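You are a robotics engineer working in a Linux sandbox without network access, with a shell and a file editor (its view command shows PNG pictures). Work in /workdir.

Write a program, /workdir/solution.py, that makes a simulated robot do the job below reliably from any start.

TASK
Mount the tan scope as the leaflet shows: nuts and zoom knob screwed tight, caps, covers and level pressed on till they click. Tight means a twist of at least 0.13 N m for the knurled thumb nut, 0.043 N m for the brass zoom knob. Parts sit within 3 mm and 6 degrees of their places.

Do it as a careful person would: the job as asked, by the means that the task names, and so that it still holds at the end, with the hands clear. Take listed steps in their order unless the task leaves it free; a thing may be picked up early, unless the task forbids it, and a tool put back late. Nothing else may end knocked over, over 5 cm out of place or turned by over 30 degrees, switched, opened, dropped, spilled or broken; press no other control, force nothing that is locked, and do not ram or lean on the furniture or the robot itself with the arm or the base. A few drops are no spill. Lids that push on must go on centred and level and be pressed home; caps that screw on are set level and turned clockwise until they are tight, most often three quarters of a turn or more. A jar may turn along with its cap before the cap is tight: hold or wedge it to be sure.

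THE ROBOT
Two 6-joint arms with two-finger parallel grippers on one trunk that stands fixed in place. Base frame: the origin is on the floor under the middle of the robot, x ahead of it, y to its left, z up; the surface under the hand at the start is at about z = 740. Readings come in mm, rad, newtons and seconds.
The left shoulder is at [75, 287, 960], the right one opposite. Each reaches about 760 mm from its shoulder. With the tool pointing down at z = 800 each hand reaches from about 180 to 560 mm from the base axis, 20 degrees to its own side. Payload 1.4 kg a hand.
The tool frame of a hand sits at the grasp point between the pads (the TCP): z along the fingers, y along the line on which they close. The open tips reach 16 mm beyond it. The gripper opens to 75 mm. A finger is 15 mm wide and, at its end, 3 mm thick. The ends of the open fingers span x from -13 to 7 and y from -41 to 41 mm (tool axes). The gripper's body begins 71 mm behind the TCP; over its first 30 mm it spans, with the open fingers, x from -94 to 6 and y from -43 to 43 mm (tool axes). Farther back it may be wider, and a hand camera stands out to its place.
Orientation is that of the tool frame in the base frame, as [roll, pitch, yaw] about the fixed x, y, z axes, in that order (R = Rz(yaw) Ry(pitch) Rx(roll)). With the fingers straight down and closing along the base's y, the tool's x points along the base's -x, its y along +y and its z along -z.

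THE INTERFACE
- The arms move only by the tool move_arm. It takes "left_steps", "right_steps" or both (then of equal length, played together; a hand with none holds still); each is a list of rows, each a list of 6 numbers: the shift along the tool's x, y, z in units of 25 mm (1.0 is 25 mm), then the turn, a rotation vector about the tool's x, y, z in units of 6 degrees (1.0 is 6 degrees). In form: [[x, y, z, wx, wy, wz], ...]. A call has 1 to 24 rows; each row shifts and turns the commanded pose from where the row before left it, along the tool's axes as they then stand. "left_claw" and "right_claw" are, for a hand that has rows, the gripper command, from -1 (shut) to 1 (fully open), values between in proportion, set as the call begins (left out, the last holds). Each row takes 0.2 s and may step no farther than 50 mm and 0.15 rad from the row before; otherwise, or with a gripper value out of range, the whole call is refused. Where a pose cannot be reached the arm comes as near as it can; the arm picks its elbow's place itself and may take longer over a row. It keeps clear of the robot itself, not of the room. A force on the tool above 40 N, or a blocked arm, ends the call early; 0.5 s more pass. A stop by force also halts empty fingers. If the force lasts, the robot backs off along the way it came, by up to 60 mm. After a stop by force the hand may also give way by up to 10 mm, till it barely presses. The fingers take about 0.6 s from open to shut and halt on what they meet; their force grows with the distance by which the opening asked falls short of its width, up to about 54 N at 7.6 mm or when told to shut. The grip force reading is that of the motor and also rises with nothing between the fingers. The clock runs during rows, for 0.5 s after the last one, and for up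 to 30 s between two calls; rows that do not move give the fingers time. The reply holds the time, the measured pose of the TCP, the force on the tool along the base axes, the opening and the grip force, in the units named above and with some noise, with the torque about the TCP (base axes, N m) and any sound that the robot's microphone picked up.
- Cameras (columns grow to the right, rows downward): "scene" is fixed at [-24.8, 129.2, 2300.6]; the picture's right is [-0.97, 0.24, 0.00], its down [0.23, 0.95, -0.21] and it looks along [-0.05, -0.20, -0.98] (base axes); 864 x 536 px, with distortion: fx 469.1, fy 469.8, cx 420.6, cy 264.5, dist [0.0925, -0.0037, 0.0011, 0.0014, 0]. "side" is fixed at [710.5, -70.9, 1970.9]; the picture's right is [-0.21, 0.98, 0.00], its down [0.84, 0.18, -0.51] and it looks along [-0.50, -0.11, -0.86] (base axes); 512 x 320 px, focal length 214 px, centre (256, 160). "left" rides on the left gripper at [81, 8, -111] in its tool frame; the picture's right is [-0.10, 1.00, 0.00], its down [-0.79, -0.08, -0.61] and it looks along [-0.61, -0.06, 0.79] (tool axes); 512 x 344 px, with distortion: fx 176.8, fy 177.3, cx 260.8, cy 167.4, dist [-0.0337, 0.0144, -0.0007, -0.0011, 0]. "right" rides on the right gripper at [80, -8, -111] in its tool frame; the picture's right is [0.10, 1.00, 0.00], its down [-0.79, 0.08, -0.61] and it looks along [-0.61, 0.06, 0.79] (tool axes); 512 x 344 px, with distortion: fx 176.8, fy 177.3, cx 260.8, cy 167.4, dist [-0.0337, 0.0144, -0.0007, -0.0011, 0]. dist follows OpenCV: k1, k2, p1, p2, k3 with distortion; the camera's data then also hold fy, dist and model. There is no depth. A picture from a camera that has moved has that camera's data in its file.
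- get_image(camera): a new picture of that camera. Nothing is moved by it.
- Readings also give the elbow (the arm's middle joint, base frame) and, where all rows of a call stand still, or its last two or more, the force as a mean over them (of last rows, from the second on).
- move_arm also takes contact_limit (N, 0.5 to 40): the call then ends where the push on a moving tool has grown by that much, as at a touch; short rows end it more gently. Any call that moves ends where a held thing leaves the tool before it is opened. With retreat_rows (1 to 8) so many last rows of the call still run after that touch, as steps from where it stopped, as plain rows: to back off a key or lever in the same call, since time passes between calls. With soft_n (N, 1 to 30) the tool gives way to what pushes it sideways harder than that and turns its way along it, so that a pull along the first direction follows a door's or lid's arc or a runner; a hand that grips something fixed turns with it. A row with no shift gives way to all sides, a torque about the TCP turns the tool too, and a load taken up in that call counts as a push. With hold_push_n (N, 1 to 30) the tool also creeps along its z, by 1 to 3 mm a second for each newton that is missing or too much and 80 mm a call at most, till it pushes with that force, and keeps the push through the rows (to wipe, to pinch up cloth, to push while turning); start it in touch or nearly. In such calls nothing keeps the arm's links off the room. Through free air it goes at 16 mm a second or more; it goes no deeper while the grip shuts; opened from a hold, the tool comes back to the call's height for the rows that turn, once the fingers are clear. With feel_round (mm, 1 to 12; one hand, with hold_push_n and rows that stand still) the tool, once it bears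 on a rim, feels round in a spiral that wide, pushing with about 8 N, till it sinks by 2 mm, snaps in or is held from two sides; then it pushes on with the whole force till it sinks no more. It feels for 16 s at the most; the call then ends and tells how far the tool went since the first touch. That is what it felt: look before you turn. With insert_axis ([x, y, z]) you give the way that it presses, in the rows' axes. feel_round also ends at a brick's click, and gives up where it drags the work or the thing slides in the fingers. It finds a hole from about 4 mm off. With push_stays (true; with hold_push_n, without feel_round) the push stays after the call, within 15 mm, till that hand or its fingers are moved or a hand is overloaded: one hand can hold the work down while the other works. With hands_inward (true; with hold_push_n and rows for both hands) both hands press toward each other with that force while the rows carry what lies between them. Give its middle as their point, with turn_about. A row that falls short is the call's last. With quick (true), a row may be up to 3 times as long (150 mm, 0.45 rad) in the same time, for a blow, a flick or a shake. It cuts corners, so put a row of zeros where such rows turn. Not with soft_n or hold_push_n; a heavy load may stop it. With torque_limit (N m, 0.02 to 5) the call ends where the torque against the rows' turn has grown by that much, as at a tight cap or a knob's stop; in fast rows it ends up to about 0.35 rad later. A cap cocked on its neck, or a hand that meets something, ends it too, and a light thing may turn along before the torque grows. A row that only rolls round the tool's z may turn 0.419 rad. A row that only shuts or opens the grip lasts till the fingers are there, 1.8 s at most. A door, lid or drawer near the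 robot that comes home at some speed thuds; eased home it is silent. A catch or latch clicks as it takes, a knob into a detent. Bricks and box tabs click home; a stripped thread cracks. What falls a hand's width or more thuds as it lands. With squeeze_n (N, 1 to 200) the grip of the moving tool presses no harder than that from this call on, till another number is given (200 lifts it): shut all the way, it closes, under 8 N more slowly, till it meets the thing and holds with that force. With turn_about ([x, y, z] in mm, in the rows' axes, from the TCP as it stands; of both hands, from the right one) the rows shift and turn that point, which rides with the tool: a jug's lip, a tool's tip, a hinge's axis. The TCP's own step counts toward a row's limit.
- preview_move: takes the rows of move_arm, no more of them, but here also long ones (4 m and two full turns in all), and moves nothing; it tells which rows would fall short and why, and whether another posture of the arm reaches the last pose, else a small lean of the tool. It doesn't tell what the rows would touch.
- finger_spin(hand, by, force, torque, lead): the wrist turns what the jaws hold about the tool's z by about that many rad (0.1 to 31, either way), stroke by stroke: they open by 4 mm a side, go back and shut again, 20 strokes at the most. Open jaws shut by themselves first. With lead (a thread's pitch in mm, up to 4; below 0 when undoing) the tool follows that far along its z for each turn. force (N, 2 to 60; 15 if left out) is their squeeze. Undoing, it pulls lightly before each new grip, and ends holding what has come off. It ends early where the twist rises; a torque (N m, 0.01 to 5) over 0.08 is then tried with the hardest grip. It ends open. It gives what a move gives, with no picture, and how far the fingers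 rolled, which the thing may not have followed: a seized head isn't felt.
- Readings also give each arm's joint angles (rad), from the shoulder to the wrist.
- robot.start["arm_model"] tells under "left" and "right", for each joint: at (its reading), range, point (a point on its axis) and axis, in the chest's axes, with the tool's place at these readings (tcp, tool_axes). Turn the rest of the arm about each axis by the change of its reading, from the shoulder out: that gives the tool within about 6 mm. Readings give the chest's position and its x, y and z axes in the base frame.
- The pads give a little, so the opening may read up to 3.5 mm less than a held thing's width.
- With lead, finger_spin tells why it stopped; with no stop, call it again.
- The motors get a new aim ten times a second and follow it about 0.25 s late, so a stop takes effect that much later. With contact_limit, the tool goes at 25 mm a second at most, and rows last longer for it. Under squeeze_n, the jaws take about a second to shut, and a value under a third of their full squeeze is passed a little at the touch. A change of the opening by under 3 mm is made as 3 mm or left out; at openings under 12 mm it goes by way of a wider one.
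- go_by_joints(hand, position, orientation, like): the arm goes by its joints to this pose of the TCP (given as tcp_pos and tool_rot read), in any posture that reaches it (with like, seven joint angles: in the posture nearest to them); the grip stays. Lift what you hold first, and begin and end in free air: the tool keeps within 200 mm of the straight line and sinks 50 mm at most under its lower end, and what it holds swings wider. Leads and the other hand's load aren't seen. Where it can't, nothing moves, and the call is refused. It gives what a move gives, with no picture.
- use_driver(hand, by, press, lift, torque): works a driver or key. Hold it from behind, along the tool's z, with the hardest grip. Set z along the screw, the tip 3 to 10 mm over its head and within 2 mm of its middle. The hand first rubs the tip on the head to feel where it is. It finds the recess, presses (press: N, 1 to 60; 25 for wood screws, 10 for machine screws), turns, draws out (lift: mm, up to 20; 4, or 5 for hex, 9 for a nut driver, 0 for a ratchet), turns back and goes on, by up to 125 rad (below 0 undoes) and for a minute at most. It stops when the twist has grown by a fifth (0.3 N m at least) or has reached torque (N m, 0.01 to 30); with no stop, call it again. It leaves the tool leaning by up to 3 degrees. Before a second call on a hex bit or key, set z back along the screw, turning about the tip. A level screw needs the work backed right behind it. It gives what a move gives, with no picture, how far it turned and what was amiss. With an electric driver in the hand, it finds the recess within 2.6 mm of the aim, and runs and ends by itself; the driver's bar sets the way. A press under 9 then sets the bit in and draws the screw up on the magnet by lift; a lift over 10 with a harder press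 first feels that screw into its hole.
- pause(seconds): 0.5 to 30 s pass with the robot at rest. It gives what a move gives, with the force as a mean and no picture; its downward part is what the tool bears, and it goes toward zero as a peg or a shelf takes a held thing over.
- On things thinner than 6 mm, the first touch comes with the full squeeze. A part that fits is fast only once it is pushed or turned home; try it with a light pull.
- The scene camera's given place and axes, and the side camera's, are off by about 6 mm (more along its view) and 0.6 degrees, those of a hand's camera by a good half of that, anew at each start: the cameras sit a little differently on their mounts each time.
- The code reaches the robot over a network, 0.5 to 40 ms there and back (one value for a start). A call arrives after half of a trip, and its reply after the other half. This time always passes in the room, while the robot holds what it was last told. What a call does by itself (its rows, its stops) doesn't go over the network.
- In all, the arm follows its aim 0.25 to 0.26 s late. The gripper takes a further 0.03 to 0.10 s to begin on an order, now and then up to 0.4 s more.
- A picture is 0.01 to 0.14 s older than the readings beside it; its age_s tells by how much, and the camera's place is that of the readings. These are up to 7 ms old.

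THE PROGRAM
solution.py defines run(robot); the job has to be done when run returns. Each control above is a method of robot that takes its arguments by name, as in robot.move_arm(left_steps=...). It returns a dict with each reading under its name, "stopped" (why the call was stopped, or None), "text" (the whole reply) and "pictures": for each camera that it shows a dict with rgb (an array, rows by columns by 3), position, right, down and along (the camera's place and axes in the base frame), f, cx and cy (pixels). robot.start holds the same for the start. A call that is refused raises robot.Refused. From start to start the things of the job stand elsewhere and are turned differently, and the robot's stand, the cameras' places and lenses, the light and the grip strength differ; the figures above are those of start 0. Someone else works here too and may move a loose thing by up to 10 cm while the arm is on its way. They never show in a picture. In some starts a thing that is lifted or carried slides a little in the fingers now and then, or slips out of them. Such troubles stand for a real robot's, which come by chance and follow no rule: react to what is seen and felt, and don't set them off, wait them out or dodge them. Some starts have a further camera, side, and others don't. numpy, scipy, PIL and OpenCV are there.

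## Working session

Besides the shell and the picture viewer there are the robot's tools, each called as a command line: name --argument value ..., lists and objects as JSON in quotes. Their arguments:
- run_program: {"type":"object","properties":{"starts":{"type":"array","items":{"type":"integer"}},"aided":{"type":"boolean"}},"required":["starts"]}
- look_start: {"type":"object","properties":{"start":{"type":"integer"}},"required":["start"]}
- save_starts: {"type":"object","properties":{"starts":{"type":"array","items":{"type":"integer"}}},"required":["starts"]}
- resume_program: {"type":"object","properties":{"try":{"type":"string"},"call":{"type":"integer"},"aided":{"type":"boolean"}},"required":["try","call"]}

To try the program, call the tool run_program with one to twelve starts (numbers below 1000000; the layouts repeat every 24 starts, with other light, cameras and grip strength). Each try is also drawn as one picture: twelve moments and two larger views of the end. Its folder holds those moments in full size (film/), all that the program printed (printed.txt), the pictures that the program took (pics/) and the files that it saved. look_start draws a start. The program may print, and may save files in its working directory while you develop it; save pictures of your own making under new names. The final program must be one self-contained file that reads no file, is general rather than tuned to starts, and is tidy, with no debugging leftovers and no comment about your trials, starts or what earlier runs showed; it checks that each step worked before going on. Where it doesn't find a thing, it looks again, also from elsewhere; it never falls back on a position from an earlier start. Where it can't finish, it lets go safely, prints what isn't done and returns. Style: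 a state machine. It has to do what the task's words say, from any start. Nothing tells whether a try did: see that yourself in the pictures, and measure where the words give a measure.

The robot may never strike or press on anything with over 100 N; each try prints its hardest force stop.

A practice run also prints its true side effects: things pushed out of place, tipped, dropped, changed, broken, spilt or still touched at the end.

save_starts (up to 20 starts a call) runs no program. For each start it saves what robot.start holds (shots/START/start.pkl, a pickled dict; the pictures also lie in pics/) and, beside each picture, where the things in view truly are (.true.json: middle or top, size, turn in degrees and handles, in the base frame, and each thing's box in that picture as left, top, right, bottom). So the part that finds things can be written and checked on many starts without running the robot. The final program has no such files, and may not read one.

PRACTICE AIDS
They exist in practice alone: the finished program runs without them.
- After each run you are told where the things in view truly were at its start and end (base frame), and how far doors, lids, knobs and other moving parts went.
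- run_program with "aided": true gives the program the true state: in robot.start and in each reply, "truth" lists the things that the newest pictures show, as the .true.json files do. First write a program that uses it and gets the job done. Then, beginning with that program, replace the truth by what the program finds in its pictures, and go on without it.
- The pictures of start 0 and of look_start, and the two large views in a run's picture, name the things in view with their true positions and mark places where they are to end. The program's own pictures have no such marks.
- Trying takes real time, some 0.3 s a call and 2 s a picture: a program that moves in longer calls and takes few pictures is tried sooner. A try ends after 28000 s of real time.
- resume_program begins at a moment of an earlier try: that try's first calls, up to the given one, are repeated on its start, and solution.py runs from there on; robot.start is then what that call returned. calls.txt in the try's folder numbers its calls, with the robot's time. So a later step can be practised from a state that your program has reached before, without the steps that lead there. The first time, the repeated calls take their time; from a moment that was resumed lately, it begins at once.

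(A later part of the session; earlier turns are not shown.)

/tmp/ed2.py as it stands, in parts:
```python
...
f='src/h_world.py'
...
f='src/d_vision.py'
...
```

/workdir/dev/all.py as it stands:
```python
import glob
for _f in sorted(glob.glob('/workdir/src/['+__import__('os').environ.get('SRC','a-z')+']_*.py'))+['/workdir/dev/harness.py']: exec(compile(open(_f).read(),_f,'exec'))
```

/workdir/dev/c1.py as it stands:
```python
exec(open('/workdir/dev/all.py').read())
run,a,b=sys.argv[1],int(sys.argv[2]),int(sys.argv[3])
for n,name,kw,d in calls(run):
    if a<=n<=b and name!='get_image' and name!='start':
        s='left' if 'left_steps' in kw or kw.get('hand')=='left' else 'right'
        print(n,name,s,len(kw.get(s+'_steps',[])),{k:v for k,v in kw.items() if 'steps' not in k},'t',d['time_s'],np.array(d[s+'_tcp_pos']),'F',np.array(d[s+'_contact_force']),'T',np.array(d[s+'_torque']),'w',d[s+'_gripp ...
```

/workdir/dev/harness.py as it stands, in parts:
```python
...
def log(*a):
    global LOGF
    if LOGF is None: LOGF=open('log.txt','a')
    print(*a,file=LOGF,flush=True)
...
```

View /workdir/runs/026_start1/film.png

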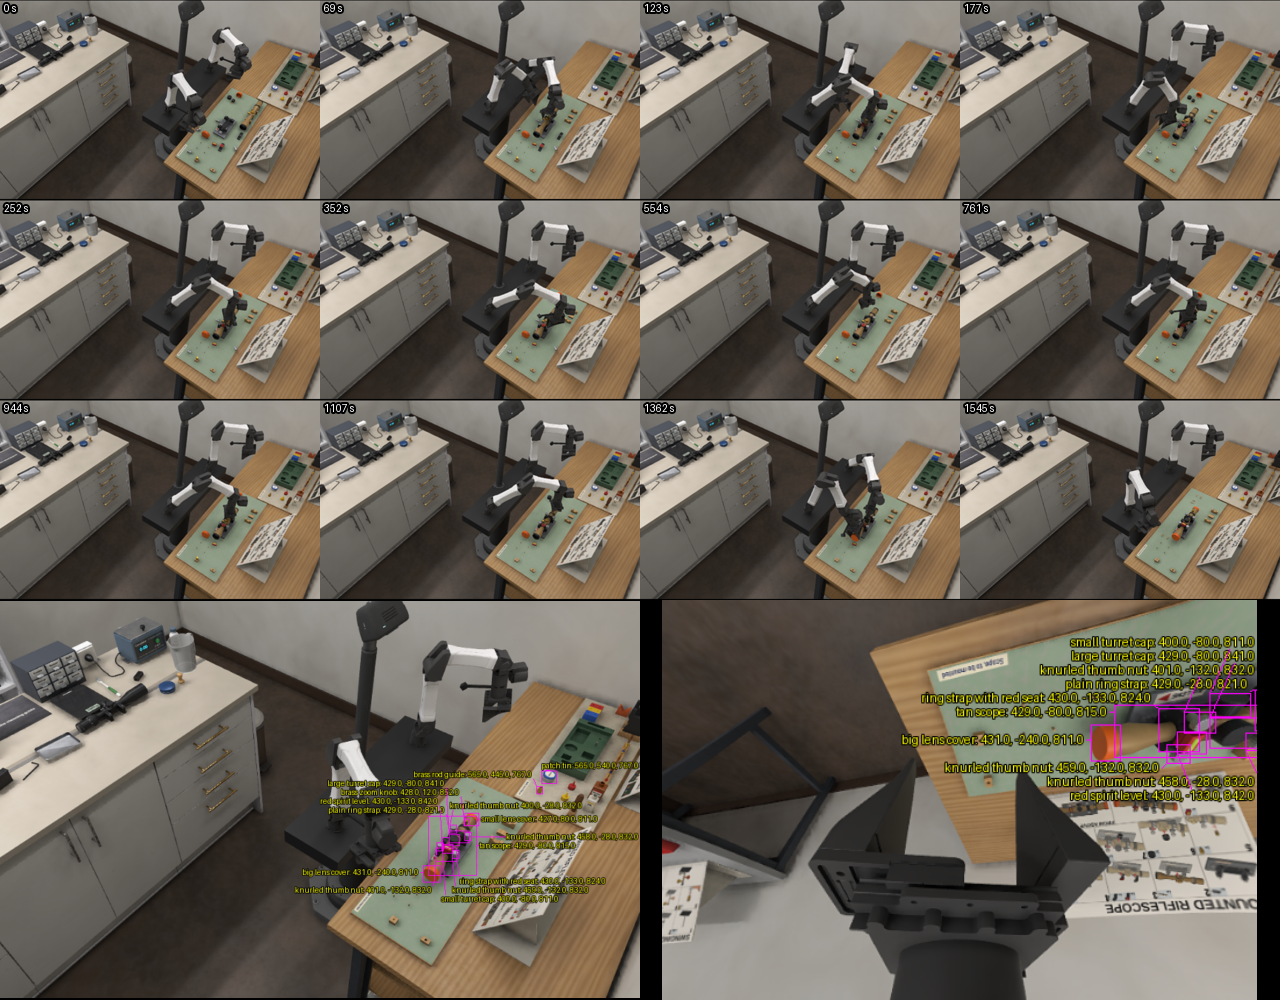

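```bash
cd /workdir; for s in 1 2 3 4 5 6 7 10 11; do echo "== $s"; awk '/STATE choose small cap/{f=1} f' runs/026_start$s/log.txt | grep -E "STATE assist|brace|ENTER|TROUB| ! " | sed -E 's/array//g; s/ +/ /g' | cut -c1-170; done
```

```text
== 1
STATE assist small cap call 815 t 1258 cpu 90
 brace_pose right (([ 29., -59., 109.]), ([ 0. , 0.5 , -0.87]), ([-1., 0., 0.])) 0.1s
 braced [-1.4 0.6 -1.9|1.0 0.3 0.3] F [ 2.1 -2.4 21.2]
 ! 853 left ['heard: snap']
 ENTER small cap True aim [-0. -0.] h -1.7
STATE assist big cover call 870 t 1320 cpu 94
 brace_pose left (([ -5., 2., 115.]), ([ 0.32, -0.16, -0.93]), ([-0.91, -0.33, -0.26])) 0.0s
 brace_pose left (([ -1., 7., 114.]), ([ 0.09, -0.49, -0.87]), ([-0.15, 0.85, -0.5 ])) 0.0s
 braced [-1.9 3.8 -4.8|0.8 0.2 0.1] F [-2.3 1.8 24.5]
 ENTER big cover False aim [ 0. -0.] h 18.4
 ! 931 right ['heard: snap']
 ENTER big cover True aim [ 0. -0.] h -1.0
STATE assist small cover call 950 t 1416 cpu 97
 brace_pose right (([ -3., -1., 114.]), ([ 0.24, 0.09, -0.97]), ([-0.91, -0.33, -0.26])) 0.0s
 braced [-2.6 -0.7 -2.8|-0.1 0.6 -0.1] F [-1.5 1. 25.6]
 ! 982 left ['heard: snap']
 ENTER small cover True aim [ 0. -0.] h -1.7
STATE assist level call 1028 t 1503 cpu 103
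 ! 1048 right ['heard: snap']
 ENTER level True aim [0. 0.] h 0.6
== 2
STATE assist small cap call 930 t 1379 cpu 103
 brace_pose right (([ 32., -61., 110.]), ([-0.24, 0.62, -0.75]), ([-0.81, 0.3 , 0.5 ])) 0.1s
 braced [-0.8 0.2 -3.2|1.1 -0.4 0.5] F [ 0. -2. 18.1]
 ! 957 left ['heard: snap']
 ENTER small cap True aim [0. 0.] h -0.5
STATE assist big cover call 976 t 1438 cpu 106
 brace_pose left (([ -3., 2., 114.]), ([ 0.2 , -0.17, -0.97]), ([-0.74, 0.62, -0.26])) 0.0s
 braced [-2.2 2.5 -4.2|0.4 0.2 -0.1] F [-0.2 0. 24.6]
 ENTER big cover False aim [-0. -0.] h 18.4
 ! 1030 right ['heard: snap']
 ENTER big cover True aim [-0. 0.] h 0.2
STATE assist small cover call 1049 t 1514 cpu 109
 brace_pose right (([ -1., -4., 114.]), ([ 0.09, 0.24, -0.97]), ([-0.94, 0.34, 0. ])) 0.0s
 braced [-2.9 -0.6 -3.1|0.3 0.3 0.4] F [-2.1 -2.1 23.2]
 ENTER small cover False aim [0. 0.] h 18.5
 ENTER small cover False aim [-0. -0.] h 18.1
 ! 1115 left ['heard: snap']
 ENTER small cover True aim [ 0. -0.] h -2.7
STATE assist level call 1135 t 1604 cpu 113
 ! 1162 right ['heard: snap']
 ENTER level True aim [-0. 0.] h 0.2
== 3
STATE assist small cap call 1366 t 1702 cpu 128
 brace_pose right (([ 29., -62., 107.]), ([ 0. , 0.71, -0.71]), ([-1., 0., 0.])) 0.0s
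 braced [-1.7 1.1 -4.4|1.2 0.0 1.4] F [-1. -1.2 18.2]
 ! 1399 left ['heard: snap']
 ! 1400 left ['heard: pop']
 ENTER small cap True aim [0. 0.] h -1.3
STATE assist big cover call 1417 t 1766 cpu 131
 brace_pose left (([ -3., 2., 114.]), ([ 0.2 , -0.17, -0.97]), ([-0.74, 0.62, -0.26])) 0.0s
 braced [-2.2 1.2 -2.2|0.0 0.5 0.1] F [-1.9 1.4 24.9]
 ! 1449 right ['heard: snap']
 ENTER big cover True aim [-0. 0.] h -1.4
STATE assist small cover call 1469 t 1826 cpu 134
 brace_pose right (([ -5., -6., 114.]), ([ 0.38, 0.39, -0.84]), ([-0.91, 0.33, -0.26])) 0.0s
 brace_pose right (([ -2., -10., 113.]), ([ 0.12, 0.7 , -0.71]), ([-0.12, -0.7 , -0.71])) 0.0s
 brace_pose right (([ -3., -9., 114.]), ([ 0.24, 0.62, -0.75]), ([-0.81, -0.3 , -0.5 ])) 0.0s
 braced [-2.7 -0.7 -4.9|0.2 0.9 0.7] F [-1.1 -5.2 22.4]
 ENTER small cover False aim [-0. -0.] h 18.6
 ! 1545 left ['heard: snap']
 ENTER small cover True aim [-0. -0.] h -2.4
STATE assist level call 1564 t 1951 cpu 139
 ! 1587 right ['heard: snap']
 ! 1588 right ['heard: pop']
 ENTER level True aim [0. 0.] h 1.2
== 4
STATE assist small cap call 967 t 1431 cpu 112
 brace_pose right (([ 29., -59., 109.]), ([ 0. , 0.5 , -0.87]), ([-1., 0., 0.])) 0.0s
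 braced [-0.6 0.7 -3.0|0.4 -0.0 0.1] F [ 0.6 -3.4 21.8]
 ! 1005 left ['heard: snap']
 ! 1006 left ['heard: pop']
 ENTER small cap True aim [-0. 0.] h -1.9
 ! 1007 left ['heard: snap']
STATE assist big cover call 1024 t 1496 cpu 115
 brace_pose left (([ -3., 2., 114.]), ([ 0.2 , -0.17, -0.97]), ([-0.74, 0.62, -0.26])) 0.0s
 braced [-2.4 2.4 -3.6|0.4 0.5 0.0] F [ 0. 0. 25.5]
 ! 1061 right ['heard: snap']
 ENTER big cover True aim [ 0. -0.] h -2.3
STATE assist small cover call 1078 t 1559 cpu 118
 brace_pose right (([ -4., -4., 115.]), ([ 0.25, 0.26, -0.93]), ([-0.97, 0. , -0.26])) 0.0s
 braced [-3.2 -2.2 -3.9|-0.3 0.7 0.3] F [-1.2 -2.3 24.9]
 ! 1107 left ['heard: snap']
 ENTER small cover True aim [-0. -0.] h 0.2
TROUBLE choose no way to take the level to its place
TROUBLE choose no way to take the level to its place
TROUBLE choose no way to take the level to its place
TROUBLE choose no way to take the level to its place
TROUBLE choose no way to take the level to its place
TROUBLE choose no way to take the level to its place
TROUBLE choose no way to take the level to its place
TROUBLE choose no way to take the level to its place
TROUBLE choose no way to take the level to its place
TROUBLE choose no way to take the level to its place
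== 5
STATE assist small cap call 904 t 1293 cpu 87
 brace_pose right (([ 29., -59., 109.]), ([ 0. , 0.5 , -0.87]), ([-1., 0., 0.])) 0.1s
 braced [-1.6 0.5 -2.4|1.1 0.6 0.1] F [-1.8 -4.5 21.8]
 ! 935 left ['heard: snap']
 ENTER small cap True aim [-0. 0.] h -0.7
STATE assist big cover call 953 t 1351 cpu 90
 brace_pose left (([ -3., 2., 114.]), ([ 0.2 , -0.17, -0.97]), ([-0.74, 0.62, -0.26])) 0.0s
 braced [-1.8 2.1 -3.4|0.4 0.2 -0.1] F [-2.3 1.3 24.4]
 ! 990 right ['heard: snap']
 ENTER big cover True aim [ 0. -0.] h -0.8
STATE assist small cover call 1009 t 1413 cpu 93
 brace_pose right (([ -4., -4., 115.]), ([ 0.25, 0.26, -0.93]), ([-0.97, 0. , -0.26])) 0.0s
 braced [-4.4 -1.2 -3.7|-0.1 0.9 0.2] F [ 0.5 -3.3 26. ]
 ! 1041 left ['heard: snap']
 ENTER small cover True aim [-0. -0.] h -1.2
STATE assist level call 1060 t 1473 cpu 95
 ! 1077 right ['heard: snap']
 ENTER level True aim [ 0. -0.] h 0.1
== 6
STATE assist small cap call 1124 t 1456 cpu 110
 brace_pose right (([ 29., -59., 109.]), ([ 0. , 0.5 , -0.87]), ([-1., 0., 0.])) 0.1s
 braced [-2.0 1.1 -2.2|1.0 0.2 0.6] F [ 3.9 -4.4 22.8]
 ! 1153 left ['heard: snap']
 ENTER small cap True aim [-0. -0.] h -1.5
STATE assist big cover call 1171 t 1513 cpu 113
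 brace_pose left (([ -5., 6., 115.]), ([ 0.37, -0.41, -0.84]), ([-0.81, 0.3 , -0.5 ])) 0.0s
 brace_pose left (([ -0., 8., 115.]), ([-0.02, -0.55, -0.84]), ([ 0.43, 0.75, -0.5 ])) 0.0s
 braced [-2.8 2.4 -5.6|0.9 1.0 -0.2] F [-3.6 4.4 22.4]
 ENTER big cover False aim [-0. -0.] h 17.9
 ENTER big cover False aim [ 0. -0.] h 17.7
 ! 1256 right ['heard: snap']
 ENTER big cover True aim [ 0. -0.] h 0.1
STATE assist small cover call 1273 t 1629 cpu 118
 brace_pose right (([ -4., -1., 114.]), ([ 0.24, 0.09, -0.97]), ([-0.91, -0.33, -0.26])) 0.0s
 braced [-3.4 -1.1 -2.0|0.0 0.4 0.1] F [-2. -2. 24.8]
 ! 1305 left ['heard: snap']
 ENTER small cover True aim [0. 0.] h -2.3
STATE assist level call 1323 t 1688 cpu 121
 ! 1338 right ['heard: snap']
 ENTER level True aim [ 0. -0.] h -0.4
== 7
STATE assist small cap call 891 t 1325 cpu 102
 brace_pose right (([ 25., 52., 111.]), ([ 0.26, 0. , -0.97]), ([-0.97, 0. , -0.26])) 0.1s
 braced [-3.2 -2.4 -2.9|-0.7 0.5 0.3] F [-1.4 -1.7 25.6]
 ! 918 left ['heard: snap']
 ENTER small cap True aim [ 0. -0.] h -1.7
STATE assist big cover call 938 t 1382 cpu 106
 brace_pose left (([ -5., 2., 115.]), ([ 0.32, -0.16, -0.93]), ([-0.91, -0.33, -0.26])) 0.0s
 brace_pose left (([ -1., 7., 114.]), ([ 0.09, -0.49, -0.87]), ([-0.15, 0.85, -0.5 ])) 0.0s
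 brace_pose left (([ -2., 5., 115.]), ([ 0.15, -0.33, -0.93]), ([-0.91, 0.33, -0.26])) 0.0s
 braced [-2.8 1.9 -4.0|0.2 0.8 -0.3] F [ 0.3 1.1 22.8]
 ENTER big cover False aim [0. 0.] h 17.7
 ENTER big cover False aim [0. 0.] h 16.5
 ENTER big cover False aim [-0. 0.] h 17.3
 ENTER big cover False aim [-0.6 0.5] h 18.3
 ENTER big cover False aim [ 0.1 -1.1] h 18.3
 ENTER big cover False aim [0.8 1. ] h 17.7
 ENTER big cover False aim [-1.5 -0.3] h 18.2
 ! 1143 right ['heard: snap']
 ENTER big cover True aim [ 1.4 -0.9] h -0.9
STATE assist small cover call 1162 t 1582 cpu 115
 brace_pose right (([ -4., -4., 115.]), ([ 0.25, 0.26, -0.93]), ([-0.97, 0. , -0.26])) 0.0s
 braced [-4.0 -2.0 -4.0|0.0 0.9 0.1] F [ 0. -1.9 24.9]
 ENTER small cover False aim [0. 0.] h 18.4
 ! 1202 left ['heard: snap']
 ENTER small cover True aim [ 0. -0.] h -0.4
 ! 1222 right stopped in row 6 (right hand): the held thing left the tool; the commanded pose is now the measured one ['heard: thud']
TROUBLE carry the right arm was stopped on its way
STATE assist level call 1242 t 1677 cpu 121
 ! 1258 right ['heard: snap']
 ENTER level True aim [ 0. -0.] h -0.0
== 10
STATE assist small cap call 841 t 1294 cpu 97
 brace_pose right (([ 30., -63., 108.]), ([-0.07, 0.73, -0.68]), ([-0.91, -0.33, -0.26])) 0.1s
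 braced [-1.5 0.1 -3.4|0.7 0.5 0.1] F [-0.4 -1.4 19. ]
 ! 871 left ['heard: snap']
 ENTER small cap True aim [-0. -0.] h -0.4
STATE assist big cover call 891 t 1356 cpu 101
 brace_pose left (([ -5., 3., 115.]), ([ 0.32, -0.16, -0.93]), ([-0.91, -0.33, -0.26])) 0.0s
 brace_pose left (([ -4., 6., 114.]), ([ 0.25, -0.43, -0.87]), ([-0.43, 0.75, -0.5 ])) 0.0s
 brace_pose left (([ 0., 8., 115.]), ([-0.02, -0.55, -0.84]), ([ 0.43, 0.75, -0.5 ])) 0.0s
 ! 948 right ['heard: snap']
 ENTER big cover True aim [ 0. -0.] h -6.7
STATE assist small cover call 964 t 1462 cpu 104
 brace_pose right (([ -4., -4., 115.]), ([ 0.25, 0.26, -0.93]), ([-0.97, 0. , -0.26])) 0.0s
 braced [-4.2 -2.5 -5.0|-0.5 0.5 0.3] F [ 0.1 -1.4 24.6]
 ! 990 left ['heard: snap']
 ENTER small cover True aim [0. 0.] h 2.9
STATE assist level call 1011 t 1520 cpu 107
 ! 1035 right ['heard: snap']
 ENTER level True aim [0. 0.] h -0.1
== 11
STATE assist small cap call 922 t 1388 cpu 110
 brace_pose right (([ 29., -59., 109.]), ([ 0. , 0.5 , -0.87]), ([-1., 0., 0.])) 0.1s
 braced [-1.1 0.9 -2.4|0.7 0.2 0.6] F [ 3.4 -5. 21.5]
 ! 957 left ['heard: snap']
 ! 958 left ['heard: pop']
 ENTER small cap True aim [0. 0.] h -1.7
 ! 959 left ['heard: snap']
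STATE assist big cover call 975 t 1449 cpu 113
 brace_pose left (([ -6., 4., 114.]), ([ 0.38, -0.32, -0.87]), ([-0.66, 0.56, -0.5 ])) 0.0s
 brace_pose left (([ -2., 5., 115.]), ([ 0.1 , -0.35, -0.93]), ([ 0.48, 0.84, -0.26])) 0.0s
 brace_pose left (([ -5., 2., 115.]), ([ 0.32, -0.16, -0.93]), ([-0.91, -0.33, -0.26])) 0.0s
 ENTER big cover False aim [ 0. -0.] h 18.8
 ENTER big cover False aim [ 0. -0.] h 17.6
 ! 1069 right ['heard: snap']
 ENTER big cover True aim [ 0. -0.] h -32.3
STATE assist small cover call 1086 t 1579 cpu 119
 brace_pose right (([ -3., -4., 115.]), ([ 0.25, 0.26, -0.93]), ([-0.97, 0. , -0.26])) 0.0s
 braced [-4.5 -0.7 -3.7|-0.1 1.0 0.4] F [-1.9 -3.6 24.7]
 ENTER small cover False aim [0. 0.] h 16.6
 ! 1130 left ['heard: snap']
 ENTER small cover True aim [-0. -0.] h -0.9
STATE assist level call 1148 t 1652 cpu 122
 ! 1166 right ['heard: snap']
 ENTER level True aim [0. 0.] h 0.7
```

```bash
cd /workdir; grep -h "heard" runs/026_start*/log.txt | sed -E 's/.*heard/heard/' | sort | uniq -c; f(){ awk -v a=$2 -v b=$3 '/^ +(cmd|look|!|fingers) /{c=$2} c>=a && c<=b' runs/026_start$1/log.txt | sed -E 's/ (stands|board|nut|knob|plain strap):[0-9.]+\/[0-9]+//g; s/ +/ /g' | cut -c1-${4:-190}; }; f 3 1384 1404; echo; f 3 1574 1592; echo; f 4 1000 1010
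```

```text
      4 heard: pop']
     47 heard: snap']
      1 heard: thud']
 cmd 1388 h 14.0 f 0 off [ 0.2 0. 13.7] rot [ 0.2 0.2 -0. ] F [1. 2. 3.] bel [-44.1 2.3 60.7] true [-45 2 60] y-91 t91
 cmd 1389 h 11.7 f 0 off [-0.2 1.2 13.1] rot [0.3 0.2 0. ] F [1. 2. 3.] bel [-43.4 3.5 60.3] true [-44 3 60] y-91 t91
 cmd 1390 h 9.4 f 0 off [ 0.2 0.3 10. ] rot [ 0. -0.1 0. ] F [0. 1. 2.] bel [-40.3 2.6 60.7] true [-41 2 60] y-91 t91
 cmd 1391 h 7.0 f 0 off [-0.2 0.6 9.2] rot [ 0.1 0.4 -0. ] F [-0. 2. 2.] bel [-39.6 2.9 60.4] true [-40 2 60] y-91 t91
 cmd 1392 h 4.7 f 0 off [-0.9 0.7 7.5] rot [ 0. 0.5 -0. ] F [-1. 2. 2.] bel [-37.8 3. 59.6] true [-39 2 59] y-91 t91
 cmd 1393 h 2.4 f 0 off [-0.7 0.5 5.9] rot [ 0. 0.7 -0.1] F [-1. 4. 4.] bel [-36.2 2.8 59.8] true [-37 2 59] y-91 t90
 cmd 1394 h 0.0 f 0 off [-0.6 0.9 3.6] rot [ 0.1 0.7 -0. ] F [-1. 1. 3.] bel [-34. 3.2 60. ] true [-35 2 59] y-91 t90
 cmd 1395 h -2.3 f 0 off [-0.6 1. 2.9] rot [ 0. 1.1 -0.2] F [-1. 2. 3.] bel [-33.3 3.3 60. ] true [-34 2 59] y-91 t90
 cmd 1396 h 1.9 f 7 off [ 0.9 2.2 -2.2] rot [ 0.4 -0.7 0.1] F [-6. -0. 1.] bel [-28.1 4.4 61.6] true [-31 2 59] y-91 t92
 cmd 1397 h -2.0 f 10 off [ 1.4 1.4 -3.7] rot [ 0.6 -0.3 -0.2] F [-6. 3. 9.] bel [-26.6 3.6 62. ] true [-30 2 60] y-91 t91
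 cmd 1398 h -2.0 f 13 off [ 1.7 1.5 -4.4] rot [ 0.8 -0.3 -0.4] F [-4. 1. 6.] bel [-26. 3.7 62.4] true [-30 2 60] y-91 t91
 ! 1399 left ['heard: snap']
 cmd 1399 h -2.0 f 16 off [ 2.3 1.7 -5.7] rot [ 0.8 -0.4 -0.2] F [-8. 2. 12.] bel [-24.7 3.9 63. ] true [-29 2 60] y-91 t91
 ! 1400 left ['heard: pop']
 cmd 1400 h -6.7 f 0 off [ 0.2 0.9 -1.3] rot [ 0.2 1.2 -0.3] F [-2. 0. 2.] bel [-29.1 3.2 60.8] true [-30 2 60] y-90 t89
 ENTER small cap True aim [0. 0.] h -1.3
STATE release small cap call 1400 t 1738 cpu 129
 fingers 1401 41.0 -> 40.6 0.1
 look 1403 left [0.6 0.1 -0.7|-0.1 0.1 -0.0] jig:0.49/303 scope:0.65/253 red strap:0.47/26 large cap:0.52/55 small cap:0.33/40 big cover:0.72/138 level:0.59/32 hand:0.66/80 jig [-0.8 1.5 1.1
 released small cap bel [-30. 2.5 60.6] true [-30 2 59] y-91 t89
STATE choose big cover call 1405 t 1748 cpu 130
 plan big cover [ -75. -163. 30.] right Seat cost 3.9 (0.0 1.5 2.4) w 58 take z,x [ 0.1 0.76 -0.65] [ 0.12 -0.65 -0.75] leave [ 0.22 0.77 -0.6 ] [ 0.27 -0.64 -0.72] 0.3s
STATE approach big cover call 1405 t 1748 cpu 130

 look 1574 left [-0.1 0.1 -0.0|-0.0 0.0 -0.0] jig:0.58/126 scope:0.60/130 red strap:0.55/36 large cap:0.66/35 small cap:0.53/34 big cover:0.59/35 level:0.45/28 hand:0.79/32 jig [-0.9 0.5 1.1
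 settle 0.5 in 3 trim [-0.5 0.9 1.2|0.2 0.2 -0.0]
 cmd 1578 h 10.1 f 0 off [ 0.1 0.9 11.2] rot [ 0.1 0.1 -0.1] F [-0. -1. -1.] bel [ -0.8 -50.8 100.6] true [ 0 -52 100] y90 t0
 cmd 1579 h 7.7 f 0 off [-1.6 -0. 6.9] rot [-0.1 0.2 -0.1] F [-5. -4. -0.] bel [ -2.5 -51.7 96.3] true [ -2 -53 96] y90 t0
 cmd 1580 h 5.2 f 0 off [-0.2 0.9 6.4] rot [ 0.2 -0. -0.1] F [ 0. -1. 0.] bel [ -1.1 -50.9 95.8] true [ 0 -52 95] y90 t1
 cmd 1581 h 2.8 f 0 off [-0.4 0.6 3.8] rot [0.1 0.1 0. ] F [4. 2. 1.] bel [ -1.3 -51.1 93.2] true [ 0 -52 93] y90 t0
 cmd 1582 h 0.3 f 0 off [-0.3 0.6 1.5] rot [ 0.1 -0. 0. ] F [2. 1. 3.] bel [ -1.3 -51.1 90.9] true [ 0 -52 91] y90 t0
 cmd 1583 h -2.1 f 0 off [ 0.2 -0. 1.1] rot [ 0.1 -0. -0.1] F [3. 3. 6.] bel [ -0.7 -51.8 90.5] true [ 0 -52 91] y90 t1
 cmd 1584 h -4.6 f 0 off [-0.3 0.1 0.1] rot [ 0.3 -0.1 -0.1] F [-5. -4. 6.] bel [ -1.3 -51.6 89.5] true [ 0 -52 91] y90 t1
 cmd 1585 h -7.0 f 0 off [-0.6 0.7 -0.1] rot [ 0.3 -0.1 -0. ] F [ 3. 0. 12.] bel [ -1.6 -51.1 89.3] true [ 0 -52 91] y90 t1
 cmd 1586 h -1.1 f 7 off [-0.2 -0.3 -0.3] rot [-0. 0.2 -0.1] F [-3. -2. 10.] bel [ -1.1 -52. 89.1] true [ 0 -52 91] y90 t1
 ! 1587 right ['heard: snap']
 cmd 1587 h -1.3 f 10 off [-0. -0.6 -1.6] rot [-0.1 0.1 -0.2] F [-3. -3. 12.] bel [ -0.9 -52.3 87.8] true [ 0 -53 90] y90 t1
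 ! 1588 right ['heard: pop']
 cmd 1588 h -2.6 f 0 off [ 0.4 -0.1 1.2] rot [ 0.5 -0.3 -0.2] F [4. 4. 6.] bel [ -0.5 -51.8 90.6] true [ 0 -52 91] y90 t1
 ENTER level True aim [0. 0.] h 1.2
STATE release level call 1588 t 1972 cpu 140
 fingers 1589 28.2 -> 27.8 0.0
 look 1591 right [0.2 0.0 -0.5|-0.1 0.1 -0.0] jig:0.63/237 scope:0.68/162 red strap:0.78/55 large cap:0.87/60 small cap:0.74/47 big cover:0.67/88 small cover:0.58/87 level:0.84/55 hand:0.95/
 look 1592 left [-0.1 0.1 -0.1|0.0 0.0 -0.0] jig:0.63/124 scope:0.61/137 red strap:0.59/28 large cap:0.72/36 small cap:0.51/34 big cover:0.62/39 level:0.43/24 hand:0.81/33 jig [-0.7 0.7 1.1|
 released level bel [ -0.7 -51.6 89.4] true [ 0 -52 91] y90 t0
STATE choose - call 1593 t 1979 cpu 141
STATE inspect - call 1593 t 1979 cpu 141
 vantage ('left', array([441., 168., 944.]), array([ 0., 0., -1.])) 0.0s

 cmd 1000 h -4.5 f 0 off [-0.9 0.5 -0.5] rot [ 0.4 1. -0.4] F [0. 3. 4.] bel [-29.5 -0.3 59.5] true [-31 -1 59] y-90 t91
 cmd 1001 h -7.0 f 0 off [-0.8 0.9 -1. ] rot [ 0.4 1.5 -0.5] F [2. 1. 4.] bel [-29. 0.2 59.6] true [-31 -1 59] y-90 t90
 cmd 1002 h -2.0 f 7 off [ 0.7 1.3 -3.6] rot [0.3 0.1 0. ] F [-0. -1. 3.] bel [-26.4 0.6 61.1] true [-30 -1 59] y-90 t91
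 cmd 1003 h -2.0 f 10 off [ 1.3 0.8 -3.8] rot [0.2 0.1 0. ] F [-3. -1. 7.] bel [-26.2 0. 61.7] true [-30 -1 60] y-90 t91
 cmd 1004 h -2.0 f 13 off [ 1.4 0.9 -5.3] rot [ 0.6 -0.2 0.3] F [-2. 3. 11.] bel [-24.7 0.2 61.9] true [-29 -1 60] y-90 t91
 ! 1005 left ['heard: snap']
 cmd 1005 h -2.0 f 16 off [ 1.7 1. -5.8] rot [ 0.2 -0.5 0.5] F [-3. -4. 9.] bel [-24.2 0.2 62.2] true [-29 0 59] y-90 t90
 ! 1006 left ['heard: pop']
 cmd 1006 h -6.8 f 0 off [ 0.4 1.2 -1.9] rot [0.1 1.3 0.1] F [-0. 3. 4.] bel [-28.1 0.4 60.8] true [-30 0 60] y-90 t89
 ENTER small cap True aim [-0. 0.] h -1.9
STATE release small cap call 1006 t 1468 cpu 113
 ! 1007 left ['heard: snap']
 fingers 1007 41.0 -> 40.8 0.1
 look 1009 left [-0.0 -0.3 -0.8|0.1 0.1 0.1] jig:0.51/315 scope:0.65/264 red strap:0.35/25 large cap:0.38/59 small cap:0.30/40 big cover:0.70/125 hand:0.58/79 jig [-0.8 0.6 0.9|-0.0 -0.2 0.1
 released small cap bel [-29.9 -0.7 60.4] true [-30 0 59] y-90 t89
STATE choose big cover call 1011 t 1478 cpu 113
 plan big cover [ -75. -164. 30.] right Seat cost 4.1 (0.0 1.5 2.6) w 58 take z,x [ 0.12 0.64 -0.76] [ 0.11 -0.77 -0.63] leave [ 0.25 0.64 -0.72] [ 0.22 -0.76 -0.61] 0.2s
STATE approach big cover call 1011 t 1478 cpu 114
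```

```bash
cd /workdir; cat > dev/f.sh <<'EOF'
#!/bin/bash
# f.sh RUN from to [width] [filter]
awk -v a=$2 -v b=$3 '/^ +(cmd|look|!|fingers|stroke) /{c=$2} /^STATE/{for(i=1;i<=NF;i++) if($i=="call") c=$(i+1)} c>=a && c<=b' /workdir/runs/$1/log.txt | sed -E 's/ (stands|board|knob|plain strap|red strap):[0-9.]+\/[0-9]+//g; s/array//g; s/ +/ /g; s/\[ /[/g; s/ \]/]/g' | grep -E "${5:-.}" | cut -c1-${4:-190}
EOF
chmod +x dev/f.sh; python3 dev/c1.py 026_start10 891 925 | cut -c1-170; dev/f.sh 026_start7 960 1020 150 'cmd|ENTER|held'
```

```text
892 move_arm left 20 {'left_claw': -1.0} t 1360.6 [ 366.5 -139.6  904.6] F [-4.7  5.8 -1.2] T [-0.04 -0.04  0.04] w 0.0 31.6  []
894 move_arm left 3 {} t 1362.2 [ 373.2 -135.8  890.9] F [-0.3 -1.5  1. ] T [0.   0.02 0.  ] w 0.0 31.6  []
896 move_arm left 2 {} t 1363.4 [ 369.1 -135.9  880.1] F [ 2.3 -3.3  0.4] T [0.03 0.02 0.  ] w 0.0 31.2  []
897 move_arm left 1 {} t 1364.3 [ 370.9 -139.1  881.7] F [-3.6  5.2 -0.6] T [-0.02 -0.05  0.03] w 0.0 31.8  []
898 move_arm left 2 {} t 1365.3 [ 369.9 -138.1  875.5] F [ 2.4 -2.6  7.6] T [0.12 0.05 0.01] w 0.0 30.8  []
899 move_arm left 4 {} t 1366.6 [ 368.8 -138.1  874.1] F [ 1.   0.4 12.2] T [ 0.07  0.04 -0.02] w 0.0 31.6  []
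900 move_arm left 4 {} t 1368.0 [ 368.4 -137.3  872.3] F [ 0.   1.1 19. ] T [ 0.14  0.08 -0.08] w 0.0 31.4  []
901 move_arm left 4 {} t 1369.3 [ 366.3 -135.   868.2] F [-1.2  3.4 23.9] T [ 0.05  0.06 -0.01] w 0.0 31.5  []
902 move_arm left 17 {} t 1373.2 [ 370.5 -138.2  902.3] F [-2.   3.7 -1.6] T [-0.05  0.02  0.02] w 0.0 31.4  []
903 move_arm left 20 {} t 1377.8 [ 288.6  447.7 1015.7] F [-1.4 -1.4 -2.5] T [ 0.06 -0.01  0.04] w 0.0 31.2  []
904 move_arm left 20 {'left_claw': -1.0} t 1382.3 [ 369.7 -135.3  903.6] F [ 0.3 -1.1  0.6] T [ 0.04 -0.02 -0.01] w 0.0 31.5  []
906 move_arm left 3 {} t 1383.8 [ 370.6 -133.3  891.4] F [ 0.3 -0.6  1. ] T [ 0.    0.01 -0.01] w 0.0 31.8  []
907 move_arm left 1 {} t 1384.5 [ 371.2 -133.7  891. ] F [-0.4  0.1  0.8] T [0.06 0.01 0.06] w 0.0 31.2  []
909 move_arm left 2 {} t 1385.8 [ 370.9 -134.8  883.5] F [ 2.1 -2.4 -0.6] T [ 0.05  0.02 -0.04] w 0.0 31.4  []
910 move_arm left 1 {} t 1386.5 [ 370.6 -133.6  881.8] F [ 3.  -4.4 -0.4] T [0.02 0.02 0.06] w 0.0 32.0  []
911 move_arm left 2 {} t 1387.4 [ 369.9 -134.6  876.5] F [-1.5  2.3  3.5] T [0.01 0.01 0.01] w 0.0 31.4  []
912 move_arm left 4 {} t 1388.7 [ 368.4 -134.6  874.8] F [ 0.1  2.  13.5] T [ 0.12  0.05 -0.01] w 0.0 31.5  []
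913 move_arm left 4 {} t 1390.1 [ 368.6 -133.9  872.8] F [-2.1  2.8 18.6] T [0.15 0.   0.01] w 0.0 31.5  []
914 move_arm left 5 {} t 1391.6 [ 366.7 -131.6  868. ] F [-1.3  2.5 25.8] T [0.11 0.02 0.05] w 0.0 30.9  []
915 move_arm left 18 {} t 1395.7 [ 370.2 -134.9  900.7] F [ 0.2  0.8 -1.2] T [-0.02 -0.03  0.  ] w 0.0 30.5  []
916 move_arm left 20 {} t 1400.3 [ 285.2  448.3 1014. ] F [ 1.   2.4 -0.5] T [ 0.01 -0.02  0.01] w 0.0 31.5  []
917 move_arm left 22 {'left_claw': -1.0} t 1405.2 [ 373.1 -131.6  904.3] F [ 1.  -1.2  0.3] T [0.01 0.01 0.02] w 0.0 31.3  []
919 move_arm left 3 {} t 1406.6 [ 373.7 -132.9  892.5] F [-2.   2.6  1.3] T [ 0.04  0.04 -0.01] w 0.0 31.7  []
921 move_arm left 2 {} t 1407.8 [ 375.2 -132.2  881.8] F [ 2.9 -4.5 -0.1] T [ 0.05 -0.06  0.02] w 0.0 31.1  []
922 move_arm left 2 {} t 1408.8 [ 374.6 -133.3  876.6] F [ 0.3 -0.4  5.3] T [ 0.06  0.05 -0.02] w 0.0 31.2  []
923 move_arm left 4 {} t 1410.1 [ 372.7 -133.8  874.8] F [-0.3  1.  12.8] T [0.11 0.   0.03] w 0.0 31.5  []
924 move_arm left 5 {} t 1411.6 [ 371.8 -133.   872.8] F [-2.9  3.7 16. ] T [ 0.07  0.05 -0.01] w 0.0 30.7  []
925 move_arm left 5 {} t 1413.2 [ 369.3 -130.5  868. ] F [-0.2  3.9 25.7] T [ 0.04  0.05 -0.03] w 0.0 31.2  []
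 held [-1.4 0.1 0.1|-0.1 1.3 0.1] bel [-0.8 -178.6 61.5] true [0 -179 60] y2 t91
 held [-1.5 0.1 0.1|-0.1 1.3 0.1] bel [-0.5 -178.4 61.4] true [1 -179 60] y2 t91
 held [-1.5 0.1 0.2|-0.0 1.3 0.1] bel [0.1 -179.1 60.5] true [2 -180 59] y2 t91
 cmd 994 h 15.7 f 0 off [0. -0.1 16.1] rot [-0. 0. 0.3] F [2. -0. -0.] bel [1.1 -176.6 61.] true [1 -177 60] y2 t91
 cmd 995 h 13.5 f 0 off [-0.1 0.2 13.5] rot [-0. 0. 0.5] F [0. -1. 0.] bel [0.8 -174. 61.3] true [1 -174 60] y3 t91
 cmd 996 h 11.2 f 0 off [0.3 -0.2 12.] rot [-0.2 0.1 0.4] F [-1. 0. 1.] bel [1.2 -172.5 60.9] true [1 -173 60] y2 t91
 cmd 997 h 8.9 f 0 off [-0.4 0.2 11.2] rot [-0.7 0.1 0.1] F [2. 0. 1.] bel [0.5 -171.7 61.4] true [1 -173 61] y2 t90
 cmd 998 h 6.6 f 0 off [-0.6 0.4 10.7] rot [-1.2 -0.1 -0.3] F [1. 0. 2.] bel [0.3 -171.2 61.5] true [1 -173 61] y2 t90
 cmd 999 h 4.4 f 0 off [-0.9 1. 10.3] rot [-1.7 -0.2 -0.6] F [0. -1. 3.] bel [0. -170.8 62.1] true [0 -173 61] y1 t89
 cmd 1000 h 9.3 f 5 off [-1.2 1.4 9.3] rot [-0.3 -0.2 0.1] F [3. -2. 3.] bel [-0.3 -169.8 62.5] true [0 -173 62] y2 t90
 cmd 1001 h 8.3 f 0 off [-2.6 3. 11.3] rot [-0.8 -0.2 -0.2] F [3. -0. 1.] bel [-1.7 -171.8 64.2] true [-1 -173 63] y2 t90
 held [-1.5 0.1 0.2|-0.1 1.3 0.1] bel [-2.5 -172.4 64.5] true [-1 -173 63] y2 t90
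 cmd 1003 h 14.0 f 0 off [-5.1 4.8 13.8] rot [-0.1 0.1 0.1] F [2. -1. -1.] bel [-4. -174.3 66.] true [-4 -174 65] y2 t90
 cmd 1004 h 16.0 f 0 off [-5.2 4.7 15.] rot [-0.1 0.1 0.2] F [1. 0. 0.] bel [-4. -175.5 66.] true [-4 -175 65] y2 t90
 cmd 1005 h 18.0 f 0 off [-4.2 4.5 17.7] rot [0. -0. 0.3] F [-2. 0. -0.] bel [-3. -178.2 65.7] true [-3 -177 65] y2 t90
 ENTER big cover False aim [0. 0.] h 17.7
 held [-1.5 0.1 0.2|-0.1 1.3 0.1] bel [-1.2 -177.1 62.3] true [0 -177 61] y2 t91
 held [-1.5 0.1 0.2|-0.1 1.3 0.1] bel [0.1 -178. 61.7] true [1 -178 61] y2 t91
 cmd 1013 h 15.4 f 0 off [0.2 -0.2 15.2] rot [0. -0.1 0.3] F [2. -1. 0.] bel [1.6 -175.6 61.] true [2 -177 59] y2 t91
 cmd 1014 h 12.9 f 0 off [0.7 0.2 12.8] rot [0.1 -0.1 0.1] F [-1. 0. 0.] bel [2. -173.2 61.4] true [2 -174 60] y2 t91
 cmd 1015 h 10.4 f 0 off [0.5 0.5 11.5] rot [-0.1 -0. -0.1] F [-1. 1. 1.] bel [1.7 -171.9 61.6] true [2 -173 60] y2 t91
 cmd 1016 h 7.9 f 0 off [0.2 0.3 10.8] rot [-0.6 -0.1 -0.3] F [-3. 1. 1.] bel [1.4 -171.2 61.4] true [2 -173 60] y2 t90
 cmd 1017 h 5.5 f 0 off [0.3 0.4 10.1] rot [-1.4 -0.1 -0.6] F [-0. 0. 3.] bel [1.5 -170.4 61.5] true [2 -173 61] y1 t90
 cmd 1018 h 3.0 f 0 off [0.3 0.5 9.8] rot [-1.8 -0.2 -0.6] F [-1. 0. 3.] bel [1.5 -170.1 61.6] true [2 -173 61] y1 t89
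 cmd 1019 h 8.8 f 5 off [0.6 0.1 9.] rot [-0.4 -0.1 0.] F [1. 1. 2.] bel [1.7 -169.3 61.3] true [2 -173 60] y2 t90
 cmd 1020 h 8.0 f 0 off [0.4 0.1 10.2] rot [-0.7 -0.2 -0.3] F [-1. 0. 1.] bel [1.6 -170.6 61.3] true [2 -173 60] y1 t90
```

```bash
cd /workdir; for s in 3 6; do grep -n -E "STATE (carry|release) near" runs/026_start$s/log.txt | head -4; done; a=$(grep "STATE carry near right" runs/026_start3/log.txt | head -1 | awk '{print $7}'); dev/f.sh 026_start3 $((a-10)) $((a+48)) 200 'cmd|ENTER|held|plan|look|vant' | sed -E 's/ (small cover|big cover|small cap|large cap|level):[0-9.]+\/[0-9]+//g'
```

```text
643:STATE carry near right nut call 594 t 792 cpu 78
916:STATE release near right nut call 885 t 994 cpu 98
1078:STATE carry near left nut call 1032 t 1229 cpu 107
1105:STATE release near left nut call 1057 t 1252 cpu 109
544:STATE carry near right nut call 478 t 674 cpu 69
567:STATE release near right nut call 501 t 695 cpu 71
662:STATE carry near left nut call 596 t 873 cpu 77
939:STATE release near left nut call 881 t 1059 cpu 97
 look 584 right [-0.1 0.4 0.4|0.2 -0.2 -0.0] jig:0.79/56 scope:0.79/121 nut:0.70/39 nut:0.77/24 hand:0.81/84 jig [0.1 0.8 0.6|-0.1 -0.2 -0.1] 0.2s
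 plan nut [39. -259. 10.] right Seat cost 4.7 (0.6 3.5 0.6) w 20.4 take z,x [0.5 0.04 -0.87] [-0.87 0.04 -0.5] leave [0.75 -0.43 -0.5] [0.43 -0.25 0.87] 0.3s
 look 586 right [0.7 -2.2 -1.0|0.2 0.1 -0.1] jig:0.15/20 scope:0.58/148 nut:0.59/46 nut:0.68/18 nut:0.80/20 hand:0.94/78 jig [0.2 0.7 0.5|-0.1 -0.2 -0.2] 0.3s
 look 588 right [-0.5 0.3 -0.0|-0.1 0.0 0.0] jig:0.21/28 scope:0.56/158 nut:0.52/48 nut:0.70/19 hand:0.95/76 jig [0.2 0.7 0.5|-0.1 -0.2 -0.2] 0.3s
 look 594 right [-0.1 -0.3 -1.0|-0.0 0.0 -0.0] jig:0.17/28 scope:0.48/183 nut:0.43/11 nut:0.87/24 nut:0.67/26 jig [0.2 0.6 0.5|-0.1 -0.2 -0.2] 0.3s
 held [0.3 0.0 0.0|-0.0 -0.8 -0.0] bel [38.4 -259.7 37.] true [37 -259 37] y88 t89
 look 597 right [-1.5 0.2 -0.5|0.3 -0.0 0.4] jig:0.52/83 scope:0.74/308 nut:0.78/44 nut:0.84/32 nut:0.73/26 nut:0.81/21 jig [0.2 0.8 0.5|-0.1 -0.2 -0.2] 0.3s
 held [0.3 0.1 0.2|-0.0 -1.5 -0.0] bel [-32.9 -51.4 104.2] true [-33 -52 105] y169 t0
 vantage ('left', ([444., 172., 884.]), ([0.32, -0.76, -0.56])) 0.0s
 look 601 right [1.5 1.6 0.3|0.1 -0.1 -0.1] jig:0.60/71 scope:0.74/301 nut:0.81/44 nut:0.84/33 nut:0.71/28 nut:0.85/20 jig [0.2 0.9 0.6|-0.1 -0.2 -0.2] 0.3s
 held [0.2 0.1 0.2|-0.0 -1.9 -0.0] bel [-27.6 -49. 95.] true [-28 -49 96] y168 t2
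 look 602 left [0.6 1.0 0.5|-0.0 0.1 -0.1] jig:0.63/142 scope:0.50/233 nut:0.77/35 nut:0.15/17 nut:0.81/8 nut:0.54/9 hand:0.81/40 jig [0.2 0.9 0.6|-0.1 -0.2 -0.2] 0.3s
 look 605 right [0.9 2.0 0.3|0.0 0.0 0.0] jig:0.58/70 scope:0.74/298 nut:0.80/44 nut:0.81/35 nut:0.68/27 nut:0.84/20 jig [0.1 1.0 0.6|-0.1 -0.2 -0.2] 0.3s
 held [0.1 0.1 0.2|-0.0 -2.2 -0.0] bel [-27.8 -49.7 95.6] true [-28 -50 96] y168 t2
 look 606 left [-0.1 0.1 -0.0|-0.0 0.0 0.0] jig:0.64/135 scope:0.50/236 nut:0.73/35 nut:0.15/16 nut:0.57/10 hand:0.81/40 jig [0.1 1.0 0.6|-0.1 -0.2 -0.2] 0.2s
 look 608 right [1.2 1.6 0.3|0.0 -0.1 -0.0] jig:0.58/70 scope:0.73/299 nut:0.83/45 nut:0.83/35 nut:0.84/21 nut:0.85/20 jig [0.1 1.0 0.6|-0.1 -0.2 -0.2] 0.3s
 held [0.0 0.2 0.2|-0.0 -2.4 -0.1] bel [-28.3 -50.3 95.3] true [-28 -50 96] y168 t2
 look 609 left [-0.0 0.1 -0.0|-0.0 0.0 0.0] jig:0.65/135 scope:0.51/233 nut:0.72/35 nut:0.16/17 nut:0.55/10 hand:0.81/40 jig [0.1 1.0 0.6|-0.1 -0.2 -0.2] 0.2s
 cmd 615 h 11.6 f 0 off [0.6 0.4 12.7] rot [0.2 -0.2 0.1] F [0. -0. 1.] bel [-28.7 -50.3 93.6] true [-28 -49 95] y168 t3
 cmd 616 h 9.3 f 0 off [0.2 0.3 10.3] rot [0. -0.1 0.2] F [-1. -2. -0.] bel [-29.1 -50.5 91.3] true [-28 -49 93] y168 t3
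 cmd 617 h 7.0 f 0 off [0.2 -0.1 9.1] rot [0.1 -0.2 0.1] F [0. -1. 1.] bel [-29.2 -50.8 90.1] true [-28 -49 91] y168 t3
 cmd 618 h 4.6 f 0 off [0.4 0.5 6.8] rot [0.1 -0.2 0.1] F [-1. -0. 3.] bel [-29. -50.2 87.8] true [-28 -49 90] y168 t3
 cmd 619 h 2.3 f 0 off [0.6 0.3 6.8] rot [-0.2 -0.6 0.2] F [-1. -3. 2.] bel [-28.7 -50.5 87.8] true [-28 -49 90] y168 t3
 cmd 620 h 0.0 f 0 off [1. 0. 6.7] rot [-0.6 -1. 0.2] F [-1. -2. 3.] bel [-28.3 -50.7 87.7] true [-28 -49 90] y169 t4
 cmd 621 h 5.7 f 5 off [0.5 0.1 6.] rot [-0.3 -0.3 0.] F [1. 3. 2.] bel [-28.9 -50.6 86.9] true [-28 -49 90] y168 t3
 cmd 622 h 5.0 f 0 off [1.5 0.7 7.7] rot [-0.4 -0.8 0.1] F [0. 3. 0.] bel [-27.8 -50. 88.6] true [-27 -49 90] y168 t4
 look 623 right [0.4 1.8 0.0|-0.1 -0.0 0.0] jig:0.59/63 scope:0.73/315 nut:0.83/45 nut:0.76/36 nut:0.70/27 nut:0.85/21 jig [0.1 1.3 0.6|-0.1 -0.2 -0.2] 0.3s
 held [0.0 0.2 0.3|-0.0 -2.6 -0.1] bel [-27.4 -48.2 88.6] true [-27 -49 90] y168 t4
 look 624 left [-0.3 0.0 -0.4|0.0 0.1 -0.0] jig:0.65/128 scope:0.51/232 nut:0.73/33 nut:0.15/18 nut:0.83/8 nut:0.39/9 hand:0.80/41 jig [0.2 1.4 0.6|-0.1 -0.2 -0.2] 0.2s
 cmd 625 h 9.9 f 0 off [1.9 2.8 11.3] rot [-0. -0.1 -0.1] F [-1. -6. 2.] bel [-27.3 -47.7 92.3] true [-26 -46 94] y168 t4
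 cmd 626 h 12.0 f 0 off [1.3 2.9 12.] rot [-0.1 0. -0.] F [-1. -1. -0.] bel [-27.9 -47.6 93.] true [-26 -46 94] y168 t4
 cmd 627 h 14.2 f 0 off [1.4 2.3 12.6] rot [-0.3 0.1 -0.] F [0. 0. -1.] bel [-27.9 -48.1 93.5] true [-27 -47 94] y168 t4
 ENTER near right nut False aim [0. 0.] h 12.6
 look 630 right [1.0 1.9 0.3|-0.0 0.0 0.1] jig:0.62/65 scope:0.74/310 nut:0.83/44 nut:0.81/33 nut:0.73/25 nut:0.86/19 jig [0.1 1.4 0.6|-0.1 -0.2 -0.2] 0.2s
 held [-0.0 0.2 0.3|-0.0 -2.7 -0.1] bel [-28. -48.5 96.3] true [-28 -49 97] y168 t3
 look 631 left [-0.0 0.0 -0.0|-0.0 0.0 -0.0] jig:0.64/131 scope:0.51/236 nut:0.74/34 nut:0.18/17 nut:0.83/8 nut:0.68/9 hand:0.80/41 jig [0.1 1.4 0.6|-0.1 -0.2 -0.2] 0.2s
 look 633 right [0.8 1.8 0.4|0.0 0.0 0.0] jig:0.62/66 scope:0.74/305 nut:0.82/44 nut:0.78/34 nut:0.86/20 nut:0.84/21 jig [0.1 1.5 0.6|-0.1 -0.2 -0.2] 0.3s
 held [-0.0 0.2 0.3|-0.0 -2.7 -0.1] bel [-28.4 -49.3 95.5] true [-28 -50 96] y168 t3
 look 634 left [0.0 -0.0 -0.0|-0.0 0.0 -0.0] jig:0.65/133 scope:0.51/236 nut:0.73/35 nut:0.19/16 nut:0.86/8 nut:0.73/9 hand:0.80/41 jig [0.1 1.5 0.6|-0.1 -0.2 -0.2] 0.3s
 cmd 640 h 12.5 f 0 off [0.1 -0.2 12.8] rot [-0.1 0.4 -0.] F [0. -5. 2.] bel [-29.3 -50.5 93.8] true [-28 -49 95] y168 t3
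 cmd 641 h 10.0 f 0 off [-0.1 -0.3 9.7] rot [-0. 0.2 -0.1] F [1. 3. -2.] bel [-29.4 -50.6 90.7] true [-29 -50 91] y168 t3
 cmd 642 h 7.6 f 0 off [-0.2 0.1 7.8] rot [0.1 0.3 -0.] F [0. -0. 0.] bel [-29.5 -50.2 88.8] true [-28 -49 90] y168 t3
```

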